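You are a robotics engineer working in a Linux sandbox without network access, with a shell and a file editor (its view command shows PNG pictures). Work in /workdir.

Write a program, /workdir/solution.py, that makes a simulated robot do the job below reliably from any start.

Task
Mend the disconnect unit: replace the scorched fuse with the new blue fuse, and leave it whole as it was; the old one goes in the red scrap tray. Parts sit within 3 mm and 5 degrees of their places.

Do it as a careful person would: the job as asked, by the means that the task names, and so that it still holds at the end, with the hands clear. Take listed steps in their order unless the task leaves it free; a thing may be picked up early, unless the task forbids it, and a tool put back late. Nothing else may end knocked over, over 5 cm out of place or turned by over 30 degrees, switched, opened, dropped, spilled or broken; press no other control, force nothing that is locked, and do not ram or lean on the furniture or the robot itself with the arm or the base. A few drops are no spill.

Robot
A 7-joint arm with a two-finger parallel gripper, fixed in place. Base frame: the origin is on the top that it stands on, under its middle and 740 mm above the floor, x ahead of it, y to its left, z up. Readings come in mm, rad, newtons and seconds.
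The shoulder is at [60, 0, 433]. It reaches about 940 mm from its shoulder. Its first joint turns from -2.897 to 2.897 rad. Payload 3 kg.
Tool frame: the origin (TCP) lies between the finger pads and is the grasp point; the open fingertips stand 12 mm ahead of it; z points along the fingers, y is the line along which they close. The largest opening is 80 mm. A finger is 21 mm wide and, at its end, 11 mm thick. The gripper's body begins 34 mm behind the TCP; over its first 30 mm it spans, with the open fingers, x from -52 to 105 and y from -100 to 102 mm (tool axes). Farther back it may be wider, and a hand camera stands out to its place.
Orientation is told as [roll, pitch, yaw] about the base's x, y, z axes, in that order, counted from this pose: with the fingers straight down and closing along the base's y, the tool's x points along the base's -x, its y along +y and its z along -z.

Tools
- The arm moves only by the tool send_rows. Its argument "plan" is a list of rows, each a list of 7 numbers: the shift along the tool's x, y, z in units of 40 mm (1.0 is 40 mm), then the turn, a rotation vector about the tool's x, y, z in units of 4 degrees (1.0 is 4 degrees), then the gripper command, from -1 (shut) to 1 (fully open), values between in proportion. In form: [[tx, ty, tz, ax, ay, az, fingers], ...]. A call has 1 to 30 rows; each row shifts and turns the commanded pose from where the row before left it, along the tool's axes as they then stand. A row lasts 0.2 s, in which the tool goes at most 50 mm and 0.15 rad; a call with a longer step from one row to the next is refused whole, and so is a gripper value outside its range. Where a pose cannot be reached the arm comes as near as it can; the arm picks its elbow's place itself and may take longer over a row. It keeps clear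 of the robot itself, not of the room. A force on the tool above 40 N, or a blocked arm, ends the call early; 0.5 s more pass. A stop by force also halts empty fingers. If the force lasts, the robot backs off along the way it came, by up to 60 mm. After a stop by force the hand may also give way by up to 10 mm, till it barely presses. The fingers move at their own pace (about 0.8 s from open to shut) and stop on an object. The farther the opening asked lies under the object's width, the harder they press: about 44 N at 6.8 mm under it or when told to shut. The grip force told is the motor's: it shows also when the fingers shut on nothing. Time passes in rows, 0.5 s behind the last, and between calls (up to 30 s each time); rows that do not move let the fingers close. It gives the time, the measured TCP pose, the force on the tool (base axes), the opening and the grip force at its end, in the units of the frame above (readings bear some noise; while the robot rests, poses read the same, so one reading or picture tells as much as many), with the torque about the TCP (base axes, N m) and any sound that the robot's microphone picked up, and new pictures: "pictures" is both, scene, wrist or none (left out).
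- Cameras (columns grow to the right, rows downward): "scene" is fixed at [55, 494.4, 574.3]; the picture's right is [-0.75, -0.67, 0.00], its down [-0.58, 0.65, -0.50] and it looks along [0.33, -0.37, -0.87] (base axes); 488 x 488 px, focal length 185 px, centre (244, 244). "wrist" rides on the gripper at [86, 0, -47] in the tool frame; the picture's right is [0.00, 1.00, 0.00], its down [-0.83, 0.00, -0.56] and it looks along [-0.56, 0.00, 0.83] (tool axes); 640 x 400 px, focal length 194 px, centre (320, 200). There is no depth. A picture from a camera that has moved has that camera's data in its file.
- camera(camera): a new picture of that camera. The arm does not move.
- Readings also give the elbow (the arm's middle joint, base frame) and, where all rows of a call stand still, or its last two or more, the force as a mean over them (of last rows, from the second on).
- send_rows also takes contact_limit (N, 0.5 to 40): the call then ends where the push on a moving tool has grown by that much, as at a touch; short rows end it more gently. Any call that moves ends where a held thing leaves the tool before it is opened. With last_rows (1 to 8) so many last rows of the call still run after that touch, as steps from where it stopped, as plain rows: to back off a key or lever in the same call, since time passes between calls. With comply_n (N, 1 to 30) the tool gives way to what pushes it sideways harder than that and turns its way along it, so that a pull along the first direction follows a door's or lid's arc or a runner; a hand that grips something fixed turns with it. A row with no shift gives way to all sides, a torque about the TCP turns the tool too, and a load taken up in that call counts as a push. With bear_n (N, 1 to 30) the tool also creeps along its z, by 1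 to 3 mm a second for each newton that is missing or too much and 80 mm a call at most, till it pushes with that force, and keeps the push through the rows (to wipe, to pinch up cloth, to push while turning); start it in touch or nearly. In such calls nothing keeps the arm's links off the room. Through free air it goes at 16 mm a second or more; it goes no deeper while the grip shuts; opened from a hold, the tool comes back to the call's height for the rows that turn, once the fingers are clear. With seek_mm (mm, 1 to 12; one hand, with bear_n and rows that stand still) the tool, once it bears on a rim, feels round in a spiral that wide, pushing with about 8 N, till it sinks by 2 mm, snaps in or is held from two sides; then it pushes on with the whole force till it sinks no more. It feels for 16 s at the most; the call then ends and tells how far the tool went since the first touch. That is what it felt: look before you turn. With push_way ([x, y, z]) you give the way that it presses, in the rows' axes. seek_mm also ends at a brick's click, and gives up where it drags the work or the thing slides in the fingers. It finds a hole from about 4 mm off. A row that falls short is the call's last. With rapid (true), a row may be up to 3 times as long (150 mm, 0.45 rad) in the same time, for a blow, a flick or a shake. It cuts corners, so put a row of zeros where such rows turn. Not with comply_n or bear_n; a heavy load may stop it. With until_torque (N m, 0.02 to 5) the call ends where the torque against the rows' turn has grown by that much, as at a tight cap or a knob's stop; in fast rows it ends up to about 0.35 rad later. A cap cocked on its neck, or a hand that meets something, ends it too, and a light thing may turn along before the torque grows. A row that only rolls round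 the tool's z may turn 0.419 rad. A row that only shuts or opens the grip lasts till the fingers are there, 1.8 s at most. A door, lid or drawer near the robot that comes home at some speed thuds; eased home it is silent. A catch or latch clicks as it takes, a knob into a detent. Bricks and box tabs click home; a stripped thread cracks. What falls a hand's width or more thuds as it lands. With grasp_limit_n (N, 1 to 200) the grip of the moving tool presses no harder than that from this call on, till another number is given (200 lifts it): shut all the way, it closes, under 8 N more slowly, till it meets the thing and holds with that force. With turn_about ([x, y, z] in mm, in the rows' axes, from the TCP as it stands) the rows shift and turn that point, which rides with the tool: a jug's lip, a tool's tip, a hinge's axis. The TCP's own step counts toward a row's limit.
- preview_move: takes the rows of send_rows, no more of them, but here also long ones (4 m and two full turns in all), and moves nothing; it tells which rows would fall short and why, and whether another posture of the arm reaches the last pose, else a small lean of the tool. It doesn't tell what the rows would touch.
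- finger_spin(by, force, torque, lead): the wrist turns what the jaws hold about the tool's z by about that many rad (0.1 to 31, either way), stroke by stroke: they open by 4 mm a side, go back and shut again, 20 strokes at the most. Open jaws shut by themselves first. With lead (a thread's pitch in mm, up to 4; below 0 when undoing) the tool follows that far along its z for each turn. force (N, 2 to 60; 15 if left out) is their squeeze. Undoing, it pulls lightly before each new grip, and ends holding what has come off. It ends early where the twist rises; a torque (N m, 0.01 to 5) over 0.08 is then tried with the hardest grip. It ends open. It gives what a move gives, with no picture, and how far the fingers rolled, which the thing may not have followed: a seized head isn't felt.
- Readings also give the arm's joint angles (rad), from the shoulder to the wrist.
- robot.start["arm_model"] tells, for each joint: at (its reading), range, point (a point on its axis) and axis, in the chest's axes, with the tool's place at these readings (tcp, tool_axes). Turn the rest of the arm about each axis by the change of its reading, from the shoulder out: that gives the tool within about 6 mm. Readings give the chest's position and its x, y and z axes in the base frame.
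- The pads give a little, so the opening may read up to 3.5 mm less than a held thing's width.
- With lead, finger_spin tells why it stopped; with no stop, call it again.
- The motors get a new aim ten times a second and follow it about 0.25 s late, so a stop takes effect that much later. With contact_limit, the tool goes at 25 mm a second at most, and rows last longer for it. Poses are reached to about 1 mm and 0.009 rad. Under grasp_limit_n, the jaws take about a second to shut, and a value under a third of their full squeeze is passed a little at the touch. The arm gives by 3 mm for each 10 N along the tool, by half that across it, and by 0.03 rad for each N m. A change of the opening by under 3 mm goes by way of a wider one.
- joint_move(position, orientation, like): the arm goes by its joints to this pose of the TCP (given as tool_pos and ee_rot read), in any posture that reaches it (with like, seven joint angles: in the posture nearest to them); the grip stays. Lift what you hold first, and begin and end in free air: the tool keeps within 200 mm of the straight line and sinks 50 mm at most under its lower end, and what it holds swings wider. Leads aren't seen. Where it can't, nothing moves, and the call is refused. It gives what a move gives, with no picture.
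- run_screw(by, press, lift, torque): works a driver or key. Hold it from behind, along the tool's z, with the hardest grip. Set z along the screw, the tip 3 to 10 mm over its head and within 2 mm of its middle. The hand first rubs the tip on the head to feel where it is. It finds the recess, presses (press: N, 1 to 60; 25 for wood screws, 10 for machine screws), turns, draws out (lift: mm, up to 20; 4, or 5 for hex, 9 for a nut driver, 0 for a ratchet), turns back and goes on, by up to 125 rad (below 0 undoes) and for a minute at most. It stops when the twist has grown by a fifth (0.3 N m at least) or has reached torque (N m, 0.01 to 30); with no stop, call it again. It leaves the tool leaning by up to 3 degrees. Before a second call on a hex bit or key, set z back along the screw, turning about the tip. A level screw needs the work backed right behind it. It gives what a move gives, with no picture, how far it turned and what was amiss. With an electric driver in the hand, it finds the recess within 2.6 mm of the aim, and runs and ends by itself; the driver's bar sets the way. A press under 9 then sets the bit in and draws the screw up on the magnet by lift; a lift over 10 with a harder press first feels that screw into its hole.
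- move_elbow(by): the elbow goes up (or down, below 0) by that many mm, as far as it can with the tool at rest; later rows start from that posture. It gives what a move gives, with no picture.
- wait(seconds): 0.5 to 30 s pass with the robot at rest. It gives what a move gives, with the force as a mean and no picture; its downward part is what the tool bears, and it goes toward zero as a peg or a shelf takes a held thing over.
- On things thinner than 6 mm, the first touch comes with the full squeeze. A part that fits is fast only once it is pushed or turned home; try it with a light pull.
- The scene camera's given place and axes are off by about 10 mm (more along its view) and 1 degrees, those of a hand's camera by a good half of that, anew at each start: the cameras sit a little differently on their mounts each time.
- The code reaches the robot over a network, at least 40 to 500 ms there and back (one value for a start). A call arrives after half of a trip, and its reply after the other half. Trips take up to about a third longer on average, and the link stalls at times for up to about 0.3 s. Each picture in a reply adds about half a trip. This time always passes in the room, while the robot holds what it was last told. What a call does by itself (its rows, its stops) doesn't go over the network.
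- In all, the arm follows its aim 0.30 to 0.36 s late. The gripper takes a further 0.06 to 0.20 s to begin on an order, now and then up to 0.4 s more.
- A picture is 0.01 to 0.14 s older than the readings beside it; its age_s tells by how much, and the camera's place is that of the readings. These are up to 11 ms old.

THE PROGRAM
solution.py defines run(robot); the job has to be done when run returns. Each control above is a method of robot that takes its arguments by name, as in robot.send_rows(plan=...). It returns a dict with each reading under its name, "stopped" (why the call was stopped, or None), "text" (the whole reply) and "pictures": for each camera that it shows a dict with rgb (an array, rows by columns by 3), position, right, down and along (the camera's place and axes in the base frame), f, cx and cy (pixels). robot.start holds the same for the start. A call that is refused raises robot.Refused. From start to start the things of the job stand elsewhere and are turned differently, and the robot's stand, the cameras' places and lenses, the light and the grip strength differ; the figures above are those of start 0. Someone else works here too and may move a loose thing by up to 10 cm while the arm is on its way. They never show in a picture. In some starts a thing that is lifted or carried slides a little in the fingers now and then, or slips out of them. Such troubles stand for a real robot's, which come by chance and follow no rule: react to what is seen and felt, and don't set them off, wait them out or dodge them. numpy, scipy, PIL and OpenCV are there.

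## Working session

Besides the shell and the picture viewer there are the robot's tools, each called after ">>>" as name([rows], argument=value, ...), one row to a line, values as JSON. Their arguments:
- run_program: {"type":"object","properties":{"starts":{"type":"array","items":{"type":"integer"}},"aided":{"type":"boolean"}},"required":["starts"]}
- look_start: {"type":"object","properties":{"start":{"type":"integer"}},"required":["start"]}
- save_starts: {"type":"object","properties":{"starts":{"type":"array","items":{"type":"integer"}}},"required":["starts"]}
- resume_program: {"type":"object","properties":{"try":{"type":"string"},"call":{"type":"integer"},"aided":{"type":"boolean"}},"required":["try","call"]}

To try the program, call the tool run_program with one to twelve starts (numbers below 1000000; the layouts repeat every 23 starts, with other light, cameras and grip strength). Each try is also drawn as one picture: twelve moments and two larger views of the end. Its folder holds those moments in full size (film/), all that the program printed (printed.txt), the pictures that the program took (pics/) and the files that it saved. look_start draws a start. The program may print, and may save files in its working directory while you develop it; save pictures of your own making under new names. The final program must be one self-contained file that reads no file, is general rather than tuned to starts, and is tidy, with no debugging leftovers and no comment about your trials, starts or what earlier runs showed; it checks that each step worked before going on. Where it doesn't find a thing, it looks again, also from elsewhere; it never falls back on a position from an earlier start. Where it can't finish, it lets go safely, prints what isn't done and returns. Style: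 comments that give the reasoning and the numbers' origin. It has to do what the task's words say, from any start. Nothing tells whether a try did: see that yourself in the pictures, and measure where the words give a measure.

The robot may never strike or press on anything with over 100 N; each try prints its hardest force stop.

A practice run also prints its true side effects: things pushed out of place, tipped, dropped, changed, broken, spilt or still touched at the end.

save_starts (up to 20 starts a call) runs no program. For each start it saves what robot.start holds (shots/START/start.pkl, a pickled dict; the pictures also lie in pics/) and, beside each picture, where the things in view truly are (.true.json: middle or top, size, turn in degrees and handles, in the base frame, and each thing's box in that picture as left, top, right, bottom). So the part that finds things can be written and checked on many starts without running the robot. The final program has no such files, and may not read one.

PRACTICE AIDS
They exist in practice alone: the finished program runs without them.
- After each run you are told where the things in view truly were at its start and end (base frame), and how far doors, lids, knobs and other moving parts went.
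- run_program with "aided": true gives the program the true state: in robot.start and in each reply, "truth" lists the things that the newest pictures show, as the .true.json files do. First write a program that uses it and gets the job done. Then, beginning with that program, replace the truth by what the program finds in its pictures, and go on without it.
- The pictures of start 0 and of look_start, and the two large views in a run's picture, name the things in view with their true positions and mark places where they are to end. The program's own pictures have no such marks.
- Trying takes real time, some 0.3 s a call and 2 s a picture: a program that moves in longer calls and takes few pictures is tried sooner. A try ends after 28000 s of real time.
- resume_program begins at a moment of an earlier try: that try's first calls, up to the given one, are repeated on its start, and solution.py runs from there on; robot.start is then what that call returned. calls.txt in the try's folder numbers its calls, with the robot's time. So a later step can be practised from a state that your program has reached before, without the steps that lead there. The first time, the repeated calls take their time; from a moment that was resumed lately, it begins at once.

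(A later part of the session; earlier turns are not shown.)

View /workdir/my/a.png

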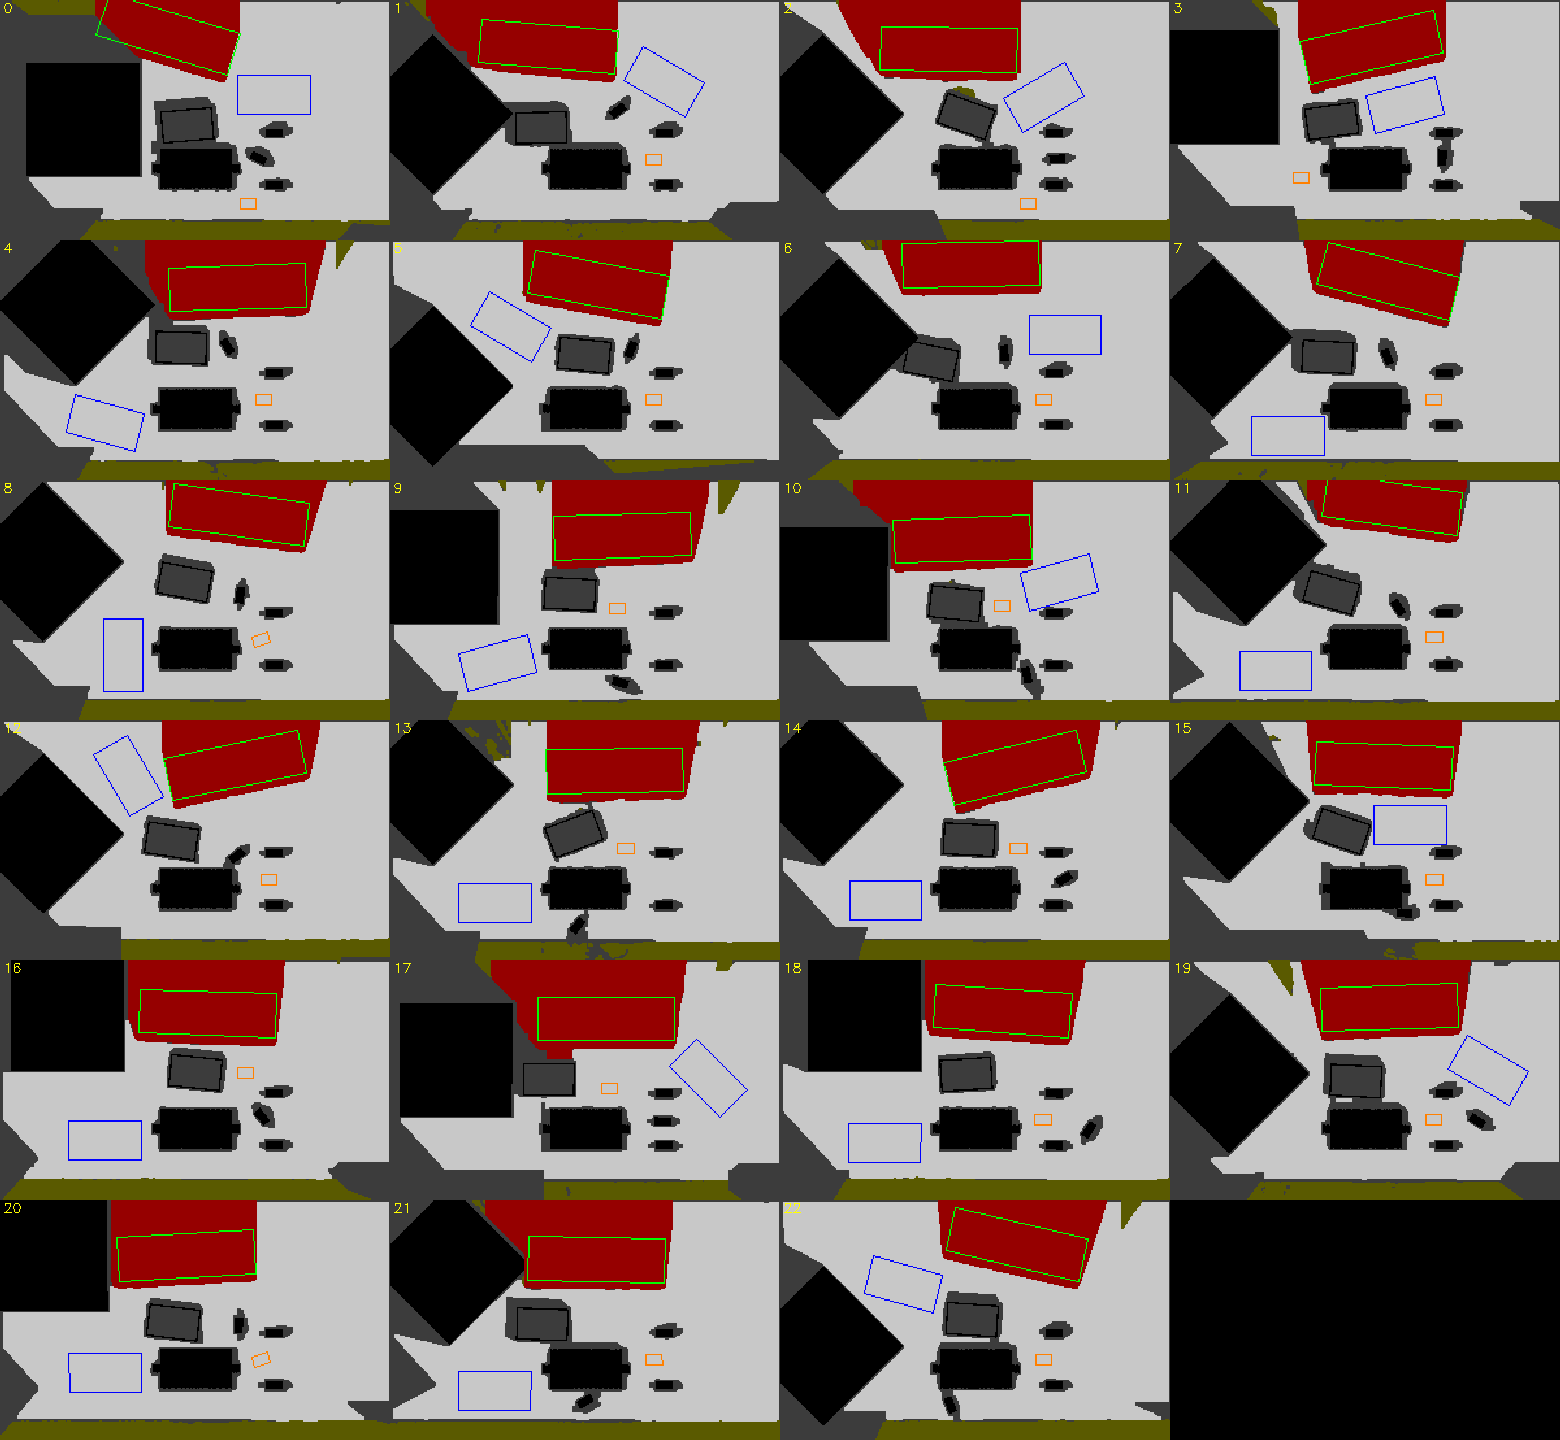

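```bash
cd /workdir && ls && cat build.sh && cat src/10_head.py src/20_arm.py
```

```text
__pycache__
build.sh
dev
my
pics
runs
shots
solution.py
src
start0
#!/bin/sh
# build.sh [dev]
cd /workdir; cat src/[1-8]*.py > solution.py; [ "$1" = dev ] && cat dev/wrap.py >> solution.py; python -m py_compile solution.py && wc -l solution.py
"""Replace the scorched fuse of the disconnect unit with the blue one.

The leaflet builds the unit up as fuse, lid, service plug, so it comes apart
the other way round.  Plug and lid wait on the table meanwhile.

The hand camera finds everything.  Its mount is up to a centimetre off while
the fits leave about 1 mm and 1 degree, so it is first calibrated on the lid.
Lengths are in mm, angles in rad, forces in N; poses are 4 x 4 matrices.
"""
import itertools
from collections import namedtuple

import cv2
import numpy as np
from scipy import ndimage
from scipy.spatial.transform import Rotation

UP = np.array([0.0, 0.0, 1.0])


class Trouble(Exception):
    """A step failed and there is no way left to mend it."""


class Lost(Exception):
    """The thing in the hand is gone or has to be gripped anew."""


# ------------------------------------------------------------------ geometry

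def turn(vector):
    return Rotation.from_rotvec(vector).as_matrix()


def pose(position=(0, 0, 0), axes=np.eye(3)):
    matrix = np.eye(4)
    matrix[:3, :3], matrix[:3, 3] = axes, position
    return matrix


def flat(x=0.0, y=0.0, z=0.0, yaw=0.0):
    """The pose of something level."""
    return pose((x, y, z), turn(UP * yaw))


def inverse(matrix):
    return np.linalg.inv(matrix)


def apply(matrix, points):
    return np.asarray(points, float) @ matrix[:3, :3].T + matrix[:3, 3]


def heading(matrix):
    return np.arctan2(matrix[1, 0], matrix[0, 0])


def wrap(angle):
    return (angle + np.pi) % (2 * np.pi) - np.pi


def angle_between(a, b):
    return Rotation.from_matrix(a[:3, :3].T @ b[:3, :3]).magnitude()


def box(x, y, z):
    """Lower and upper corner; a single number stands for a half-width."""
    return np.array([(-s, s) if np.isscalar(s) else s for s in (x, y, z)], float).T


def corners(block):
    return np.array(list(itertools.product(*block.T)))


def filling(block, spacing):
    """Points all through a box, its faces included."""
    lines = [np.linspace(a, b, int(np.ceil((b - a) / spacing)) + 1) for a, b in block.T]
    return np.stack(np.meshgrid(*lines), -1).reshape(-1, 3)


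def distance_to(block, points):
    """Distance from a box, negative inside it."""
    beyond = np.maximum(block[0] - points, points - block[1])
    return np.linalg.norm(np.maximum(beyond, 0), axis=-1) + np.minimum(beyond.max(-1), 0)


def crosses(block, eye, points):
    """Whether the lines from the eye to the points pass through a box."""
    step = points - eye
    step = np.where(np.abs(step) < 1e-9, 1e-9, step)
    a, b = (block[0] - eye) / step, (block[1] - eye) / step
    enter, leave = np.minimum(a, b).max(-1), np.maximum(a, b).min(-1)
    return (enter < leave) & (leave > 0) & (enter < 1)


# ----------------------------------------------------------------------- arm

FINGERS_DOWN = np.diag([-1.0, 1.0, -1.0])   # the tool's axes at orientation zero
SHOULDER = np.array([60.0, 0.0, 433.0])
OPEN = 80.0


def polar(position):
    """Distance and bearing from the arm's first axis."""
    x, y = position[0] - SHOULDER[0], position[1] - SHOULDER[1]
    return np.hypot(x, y), np.arctan2(y, x)


def around(radius, bearing, z):
    return np.array([SHOULDER[0] + radius * np.cos(bearing), SHOULDER[1] + radius * np.sin(bearing), z])


class Aim(namedtuple("Aim", "position yaw tilt", defaults=(np.zeros(3),))):
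    """A tool pose.  The yaw counts whole turns, so the wrist's stops can be
    planned for; the tilt is a level rotation vector in the base frame."""

    @classmethod
    def of(cls, matrix, near_yaw):
        axis = np.cross(-UP, matrix[:3, 2])
        tilt = axis / np.sinc(np.arccos(np.clip(-matrix[2, 2], -1, 1)) / np.pi)
        yaw = heading(turn(-tilt) @ matrix[:3, :3] @ FINGERS_DOWN)
        return cls(matrix[:3, 3].copy(), near_yaw + wrap(yaw - near_yaw), tilt)

    @classmethod
    def within_stops(cls, matrix):
        """Joint 7 (-3.65 to 2.08) has its middle 0.785 left of the bearing."""
        return cls.of(matrix, polar(matrix[:3, 3])[1] + 0.785)

    @property
    def matrix(self):
        return pose(self.position, turn(self.tilt) @ turn(UP * self.yaw) @ FINGERS_DOWN)

    def shifted(self, by):
        return self._replace(position=self.position + by)

    def back(self, by):
        """Drawn back along the fingers."""
        return self.shifted(-by * self.matrix[:3, 2])

    def at_height(self, z):
        return self.shifted(UP * (z - self.position[2]))

    def towards(self, goal, share):
        """Part of the way to the goal, in an arc round the robot's base."""
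        (r0, b0), (r1, b1) = polar(self.position), polar(goal.position)
        z = self.position[2] + share * (goal.position[2] - self.position[2])
        return Aim(around(r0 + share * (r1 - r0), b0 + share * (b1 - b0), z),
                   self.yaw + share * (goal.yaw - self.yaw),
                   self.tilt + share * (goal.tilt - self.tilt))

    def posture(self):
        """Joint angles with the arm in one upright plane, None if too far.
        The link lengths and offsets are those of the robot's arm model."""
        radius, bearing = polar(self.position)
        lean = self.tilt @ [-np.sin(bearing), np.cos(bearing), 0]
        out = radius + 207 * np.sin(lean) - 88 * np.cos(lean)
        up = self.position[2] + 207 * np.cos(lean) + 88 * np.sin(lean) - SHOULDER[2]
        upper, fore, span = np.hypot(316, 82.5), np.hypot(384, 82.5), np.hypot(out, up)
        if not 100 < span < upper + fore - 6:
            return None
        rise = np.arctan2(out, up) - np.arccos((upper**2 + span**2 - fore**2) / (2 * upper * span))
        bend = np.pi - np.arccos((upper**2 + fore**2 - span**2) / (2 * upper * fore))
        shoulder, forearm = rise - np.arctan2(82.5, 316), rise + bend + np.arctan2(82.5, 384)
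        return np.array([bearing, shoulder, 0, forearm - shoulder, 0,
                         np.pi - forearm + lean, bearing - self.yaw])

    def reachable(self):
        """The joint ranges of the arm model, less a small margin."""
        q = self.posture()
        return q is not None and abs(q[0]) < 2.8 and q[3] < 3.0 and q[5] > -0.52 and -3.55 < q[6] < 1.98

    def leaned(self):
        """This pose with the least lean that brings it into reach, or None."""
        bearing = polar(self.position)[1]
        for lean in sorted(np.arange(-0.45, 0.46, 0.05), key=abs):
            aim = self._replace(tilt=self.tilt + lean * np.array([-np.sin(bearing), np.cos(bearing), 0]))
            if aim.reachable():
                return aim
        return None


class Arm:
    """Moves by rows.  Rows count from the commanded pose, which differs from
    the measured one under load, so both are kept."""

    def __init__(self, robot):
        self.robot = robot
        self.mount = np.zeros(6)      # the hand camera's offset from its nominal place
        self.opening = min(robot.start["width"], OPEN)
        self.sounds = ""
        self.read(robot.start)
        q = robot.start["joint angles"]
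        self.aim = Aim.of(self.tool, q[0] + q[2] - q[4] - q[6])

    def read(self, reply):
        self.reply = reply
        self.tool = pose(reply["tool_pos"], Rotation.from_euler("xyz", reply["ee_rot"]).as_matrix() @ FINGERS_DOWN)
        self.force = np.array(reply.get("mean force") or reply["ft_force"], float)
        self.width = reply["width"]
        self.sounds += " ".join(line for line in reply["text"].splitlines() if line.startswith("heard"))

    @property
    def position(self):
        return self.tool[:3, 3]

    def follow(self, aims, settle=0, look=False, **options):
        """Go through the poses, one a row.  False if the arm stopped short."""
        aims = list(aims)
        aims += (aims or [self.aim])[-1:] * settle
        for first in range(0, len(aims), 30):
            batch = aims[first:first + 30]
            rows, before = [], self.aim.matrix
            for aim in batch:
                step, before = inverse(before) @ aim.matrix, aim.matrix
                spin = Rotation.from_matrix(step[:3, :3]).as_rotvec(degrees=True)
                rows.append([float(x) for x in (*step[:3, 3] / 40, *spin / 4, self.opening / 40 - 1)])
            if look and first + 30 >= len(aims):
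                options["pictures"] = "wrist"
            self.read(self.robot.send_rows(plan=rows, **options))
            if self.reply["stopped"] or "out of reach" in self.reply["text"]:
                nearest = min([self.aim] + batch, key=lambda a: np.linalg.norm(a.position - self.position)
                              + 100 * angle_between(a.matrix, self.tool))
                self.aim = Aim.of(self.tool, nearest.yaw)
                return False
            self.aim = batch[-1]
        return True

    def way(self, start, goal, pace):
        """Rows of at most `pace` mm; long ways start and end gently."""
        radius = max(polar(start.position)[0], polar(goal.position)[0])
        sweep = abs(polar(goal.position)[1] - polar(start.position)[1])
        length = max(np.linalg.norm(goal.position - start.position), radius * sweep)
        spin = np.hypot(goal.yaw - start.yaw, np.linalg.norm(goal.tilt - start.tilt))
        rows = max(1, int(np.ceil(max(length / pace, spin / min(0.12, pace / 100)))))
        steps = np.ones(rows) if pace < 10 or rows < 2 else np.r_[0.35, 0.65, np.ones(rows - 2), 0.65, 0.35]
        return [start.towards(goal, share) for share in np.cumsum(steps) / steps.sum()]

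    def move(self, *goals, pace=40.0, **options):
        aims = [self.aim]
        for goal in goals:
            aims += self.way(aims[-1], goal, pace)
        return self.follow(aims[1:], **options)

    def trimmed(self, aim):
        """The command that lands on a nearby pose: the arm at rest misses its
        command by up to 1 mm, and would miss this one alike."""
        now = Aim.of(self.tool, self.aim.yaw)
        return Aim(*(wanted + told - got for wanted, told, got in zip(aim, self.aim, now)))

    def relax(self):
        """Command the pose that the arm has, so that it presses on nothing."""
        self.follow([Aim.of(self.tool, self.aim.yaw)], settle=1)

    def fingers(self, opening):
        """Open or shut on the spot; six rows cover the lag and the stroke."""
        self.opening = opening
        for _ in range(3):
            if self.follow([], settle=6):
                return
        raise Trouble("the fingers are blocked")

    def view(self):
        """A picture from where the hand is, with the pose read beside it."""
        if "wrist" not in (self.reply.get("pictures") or {}):
            self.follow([], settle=2, look=True)
        if "wrist" not in (self.reply.get("pictures") or {}):
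            self.reply["pictures"] = self.robot.camera(camera="wrist")["pictures"]
        return View(self, self.reply["pictures"]["wrist"])
```

```bash
cd /workdir && cat src/30_sight.py src/40_parts.py
```

```text
# --------------------------------------------------------------------- sight

CAMERA = pose((86, 0, -47), turn((0, -0.597, 0)) @ turn(UP * np.pi / 2))   # as specified, in the tool frame
# Each paint's range of hues in degrees and its least tint.  Green and blue may
# be paler: print covers much of the fuses' bands, and the table is beige.
PAINTS = {"red": (-15, 10, 0.13), "orange": (10, 32, 0.13), "yellow": (36, 62, 0.13),
          "green": (70, 175, 0.035), "blue": (185, 265, 0.04)}
LEVEL = (10, 10, 0, 0, 0, 0.1)      # slack of a thing that rests on something flat


def finger_blocks(opening):
    """The two fingers in the tool frame; they thicken towards the hand."""
    half = opening / 2
    return [box(10.5, sorted((side * half, side * (half + thick))), z)
            for side in (1, -1) for thick, z in ((13.5, (-7, 12)), (19.5, (-15, -7)), (25.5, (-34, -15)))]


def sample(image, pixels):
    where = (pixels - 0.5).astype(np.float32).reshape(-1, pixels.shape[-2], 2)
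    values = cv2.remap(image, where, None, cv2.INTER_LINEAR, borderMode=cv2.BORDER_REPLICATE)
    return values.reshape(pixels.shape[:-1] + image.shape[2:])


class View:
    """A picture of the hand camera."""

    def __init__(self, arm, picture):
        self.arm, self.tool, self.width = arm, arm.tool, arm.width
        self.rgb = picture["rgb"].astype(np.float32)
        self.f, self.centre = picture["f"], np.array([picture["cx"], picture["cy"]])
        # Shares of red, green and blue do not change with the shading; the
        # added 10 keeps the grain of dark pixels from counting as colour.
        self.shares = (self.rgb + 10) / (self.rgb + 10).sum(-1, keepdims=True)
        self.tints = {}

    def camera(self, mount=None):
        mount = self.arm.mount if mount is None else mount
        return self.tool @ pose(mount[:3]) @ CAMERA @ pose(axes=turn(mount[3:]))

    def pixels(self, points, mount=None):
        local = apply(inverse(self.camera(mount)), points)
        return self.centre + self.f * local[..., :2] / np.maximum(local[..., 2:], 1)

    def onto(self, pixels, z):
        """Where the pixels' rays meet a level plane."""
        camera = self.camera()
        rays = np.c_[(pixels - self.centre) / self.f, np.ones(len(pixels))] @ camera[:3, :3].T
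        return camera[:3, 3] + rays * (z - camera[2, 3]) / np.minimum(rays[:, 2:], -0.01)

    def sees(self, points):
        """Inside the picture, and hidden by neither the fingers nor the hand,
        which fills the last 60 rows."""
        column, row = np.moveaxis(self.pixels(points), -1, 0)
        seen = (column > 3) & (column < self.rgb.shape[1] - 3) & (row > 3) & (row < self.rgb.shape[0] - 60)
        to_tool = inverse(self.tool)
        eye, local = apply(to_tool, self.camera()[:3, 3]), apply(to_tool, points)
        for finger in finger_blocks(self.width + 4):
            seen &= ~crosses(finger + [[-2], [2]], eye, local)
        return seen

    def tint(self, paint):
        """How much of a paint each pixel shows, with the print on it filled in:
        about 0.3 on the parts, under 0.07 on the table and on greys."""
        if paint not in self.tints:
            way = np.cos(np.radians(np.mean(PAINTS[paint][:2]) - np.array([0, 120, 240], np.float32)))
            self.tints[paint] = cv2.morphologyEx(self.shares @ way.astype(np.float32), cv2.MORPH_CLOSE,
                                                 cv2.getStructuringElement(cv2.MORPH_ELLIPSE, (7, 7)))
        return self.tints[paint]

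    def patches(self, paint, z):
        """Middle and area of each patch of a paint, taken to lie at height z."""
        low, high, least = PAINTS[paint]
        hue = cv2.cvtColor(self.rgb, cv2.COLOR_RGB2HSV)[..., 0]
        mask = ((hue - low) % 360 < high - low) & (self.tint(paint) > least) & (np.ptp(self.shares, axis=2) > 0.8 * least)
        mask = cv2.morphologyEx(mask.astype(np.uint8), cv2.MORPH_CLOSE, np.ones((5, 5), np.uint8))
        for rim in cv2.findContours(mask, cv2.RETR_EXTERNAL, cv2.CHAIN_APPROX_SIMPLE)[0]:
            hull = cv2.convexHull(rim)[:, 0] + 0.5
            moments = cv2.moments(self.onto(hull, z)[:, :2].astype(np.float32))
            if cv2.contourArea(rim) > 15 and moments["m00"] > 0:
                yield np.array([moments["m10"], moments["m01"]]) / moments["m00"], moments["m00"]


class Shape:
    """Boxes with their paints.  The outline of a painted box is looked for as
    a drop in that paint, that of an "any" box as any change of colour; a box
    without paint only hides the others.  The shape is first spotted by a patch
    of `paint` of about `area` mm^2 round the point `anchor`."""

    def __init__(self, paint, anchor, area, spacing, *parts):
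        self.paint, self.anchor, self.area, self.parts = paint, np.array(anchor, float), area, parts
        rims = []
        for index, (block, colour) in enumerate(parts):
            for along in range(3) if colour else ():
                a, b = (along + 1) % 3, (along + 2) % 3
                count = int((block[1, along] - block[0, along]) / spacing)
                for i, j, k in itertools.product((0, 1), (0, 1), range(count)):
                    point = block[0] + (block[1] - block[0]) * (k + 0.5) / count
                    point[a], point[b] = block[i, a], block[j, b]
                    rims.append((index, colour, point, block.mean(0), np.eye(3)[along],
                                 np.eye(3)[a] * (2 * i - 1), np.eye(3)[b] * (2 * j - 1)))
        self.owner, self.paints, self.points, self.middles, self.tangents, self.face_a, self.face_b = map(np.array, zip(*rims))

    def outline(self, view, place):
        """Indices of the rim points that should show as outline in a view."""
        eye = apply(inverse(place), view.camera()[:3, 3])
        sight = self.points - eye
        rim = np.flatnonzero(((sight * self.face_a).sum(1) < 0) != ((sight * self.face_b).sum(1) < 0))
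        shown = view.sees(apply(place, self.points[rim]))
        for index, (block, paint) in enumerate(self.parts):
            hidden = crosses(block, eye, eye + 0.99 * sight[rim])
            if paint in PAINTS:
                hidden |= (self.paints[rim] == paint) & crosses(block + [[-0.5], [0.5]], eye, eye + 9 * sight[rim])
            shown &= ~hidden | (self.owner[rim] == index)
        return rim[shown]

    def edges(self, view, place, reach):
        """Match the outline with the picture's edges within `reach` pixels.
        Gives the matched model points, their pixels and normals, and how many
        points were to be seen."""
        rim = self.outline(view, place)
        if not len(rim):
            return np.zeros((0, 3)), np.zeros((0, 2)), np.zeros((0, 2)), 0
        points = self.points[rim]
        at, ahead, middle = view.pixels(apply(place, [points, points + self.tangents[rim], self.middles[rim]]))
        along = (ahead - at) / (np.linalg.norm(ahead - at, axis=1, keepdims=True) + 1e-9)
        normal = along[:, ::-1] * (1, -1)
        normal *= np.sign(((at - middle) * normal).sum(1, keepdims=True))
        steps = np.arange(-reach - 1.5, reach + 1.51, 0.5)
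        lines = np.array([(at + k * along)[:, None] + steps[:, None] * normal[:, None] for k in (-1, 0, 1)])
        # Steps across two pixels, scaled so that 1 is just above the grain.
        profile = sample(view.rgb, lines).mean(0)
        step = np.linalg.norm(profile[:, :-4] - profile[:, 4:], axis=2) / 10
        for paint in PAINTS.keys() & set(self.paints[rim]):
            profile = sample(view.tint(paint), lines).mean(0)
            step = np.where(self.paints[rim, None] == paint, (profile[:, :-4] - profile[:, 4:]) / 0.05, step)
        rows, best = np.arange(len(at)), step[:, 1:-1].argmax(1) + 1
        before, peak, after = (step[rows, best + k] for k in (-1, 0, 1))
        offset = steps[best + 2] + 0.25 * (after - before) / np.maximum(2 * peak - before - after, 1e-6)
        found = (peak > 1) & (peak >= before) & (peak >= after)
        return points[found], (at + offset[:, None] * normal)[found], normal[found], len(rim)

    def support(self, views, place, reach=1.0):
        """The share of the outline that lies on edges."""
        matches = [self.edges(view, place, reach) for view in views]
        return sum(len(match[0]) for match in matches) / max(sum(match[3] for match in matches), 25)

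    def fit(self, views, guess, slack=LEVEL, reaches=(4, 2, 1.5), mount_slack=(0,) * 6, last_at=None):
        """The pose that lays the outline on the pictures' edges.  `slack` tells
        how far the guess may be off along and about its own axes, `mount_slack`
        the same for the camera's mount, which is then corrected too.  `last_at`
        gives the last view a pose of its own for the first matching."""
        arm, spread = views[0].arm, np.r_[slack, mount_slack]
        free, x, mount = np.flatnonzero(spread), np.zeros(np.count_nonzero(spread)), arm.mount

        def state(x):
            change = np.zeros(12)
            change[free] = x * spread[free]
            return guess @ pose(change[:3], turn(change[3:6])), mount + change[6:]

        def misses(x):
            place, mounted = state(x)
            return np.concatenate([((view.pixels(apply(place, points), mounted) - at) * normal).sum(1)
                                   for view, (points, at, normal, _) in zip(views, matches)])

        for reach in reaches:
            places = [state(x)[0]] * len(views)
            if last_at is not None:
                places[-1], last_at = last_at, None
            matches = [self.edges(view, place, reach) for view, place in zip(views, places)]
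            # Gauss-Newton steps; matches far off the rest count little.
            for _ in range(5 if any(len(match[0]) for match in matches) else 0):
                miss = misses(x)
                slopes = np.array([misses(x + 1e-3 * e) - miss for e in np.eye(len(x))]) / 1e-3
                weighted = slopes / (1 + (miss / max(reach / 4, 2 * np.median(np.abs(miss)))) ** 2)
                x = x - np.linalg.solve(weighted @ slopes.T + 0.1 * np.eye(len(x)), weighted @ miss + 0.1 * x)
            arm.mount = state(x)[1]
        return state(x)[0]

    def find(self, views, z, where, slack=LEVEL):
        """The best pose at height z and its support; (None, 0) if there is no
        fitting patch at a place that `where` accepts."""
        best = None, 0
        size = np.linalg.norm(self.points - self.anchor, axis=1).max()
        for view in views:
            for middle, area in view.patches(self.paint, z + self.anchor[2]):
                sight = view.camera()[:3, 3] - np.r_[middle, z + self.anchor[2]]
                distance = np.linalg.norm(sight)
                if not (0.4 < area / self.area < 3.5 and sight[2] > 0.45 * distance and where(np.r_[middle, z])):
                    continue
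                # Neighbouring guesses lie about 5 pixels apart at the far end.
                yaws = np.arange(0, 2 * np.pi, min(5 * distance / (size * view.f), 0.17))
                guesses = [flat(*middle, z, yaw) @ flat(*-self.anchor[:2]) for yaw in yaws]
                for guess in sorted(guesses, key=lambda g: -self.support([view], g, 4))[:6]:
                    place = self.fit(views, guess, slack, (6, 3, 2, 1.5))
                    best = max(best, (place, self.support(views, place)), key=lambda found: found[1])
        return best

# --------------------------------------------------------------------- parts
# Sizes were measured in pictures of the parts.  A part's frame lies in the
# middle of its underside, x along its length.  The unit's frame lies on the
# table under the lid's middle: x towards the plug, y towards the leaflet.

class Part:
    """`body` is the boxes it fills and `seat` its pose in the unit, which it
    enters `entry` mm higher.  It is gripped `grip` mm above its underside,
    where it is `width` wide."""

    def __init__(self, name, shape, body, seat=None, entry=0, grip=0, width=0):
        self.name, self.shape, self.body, self.seat = name, shape, body, seat
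        self.entry, self.grip, self.width = entry, grip, width
        self.height = max(block[1, 2] for block in body)
        self.points = np.concatenate([filling(block, 10) for block in body])


def walled(x, y, floor, top):
    """An open box with walls of 5 mm."""
    return [box(x, y, (0, floor)), box(x, (y - 5, y), (0, top)), box(x, (-y, 5 - y), (0, top)),
            box((x - 5, x), y, (0, top)), box((-x, 5 - x), y, (0, top))]


def fuse(name, paint):
    """A white body with a coloured band over top and sides, and two blades."""
    shape = Shape(paint, (0, 0, 27), 900, 2, (box(15, 13, (30, 30)), paint), (box(22, 12.5, (0, 29.5)), None),
                  *[(box(15, (13 * side, 13 * side), (4, 30)), paint) for side in (1, -1)],
                  *[(box(sorted((15 * end, 22 * end)), 13, (30, 30)), "any") for end in (1, -1)],
                  *[(box(sorted((26 * end, 45 * end)), 2, (22, 22)), "any") for end in (1, -1)])
    return Part(name, shape, [box(25, 13, (0, 30)), box(45, 2, (8, 22))], flat(-40, 0, 16), entry=11, grip=22, width=26)


LID = Part("lid", Shape("yellow", (-68, 36, 10), 1320, 5,
                        (box(110, 60, (10, 10)), "any"),
                        (box((-100, 20), (-48, -28), (10, 10)), "any"),      # the white label
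                        (box((-98, -38), (25, 47), (10, 10)), "yellow"),     # the warning label
                        (box((-35, 25), 7, (10, 34)), None),                 # the handle
                        (box((44, 96), (-41, -9), (10, 17)), None),          # the plug or its hole
                        (box((48, 92), (-32, -18), (17, 42)), None)),
           [box(110, 60, (0, 10)), box((-35, 25), 7, (10, 34))], flat(0, 0, 44), entry=6, grip=26, width=14)
PLUG = Part("service plug", Shape("orange", (0, 0, 29), 1900, 2.5, (box(26, 16, (16, 21)), "orange"),
                                  (box(21.5, 6.7, (21, 45.3)), "orange")),
            [box(26, 16, (0, 21)), box(22, 7, (21, 46))], flat(70, -25, 40), entry=14, grip=37, width=14)
TRAY = Part("scrap tray", Shape("red", (0, 0, 22), 16000, 8, (box(79, 49, (1, 34)), "red")), walled(80, 50, 4, 35))
NEW_FUSE, OLD_FUSE = fuse("blue fuse", "blue"), fuse("scorched fuse", "any")
SPARES = fuse("green fuse", "green"), fuse("yellow fuse", "yellow")

# The housing with its screw tabs, the plug's socket and the can beside it.
HOUSING = walled(110, 60, 6, 50) + [box(135, 12, (0, 9)), box((45, 95), (-41, -9), (0, 42)), box((40, 80), (5, 45), (0, 44))]
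# The plate that the robot stands on and its column, in the base frame.
STAND = [box((-195, 152), (-140, 208), (0, 102)), box((-90, 140), 90, (100, 500))]
HAND = np.concatenate([filling(block, 17) for block in (box(52, 102, (-85, -34)), box((0, 105), 50, (-85, -34)))])
```

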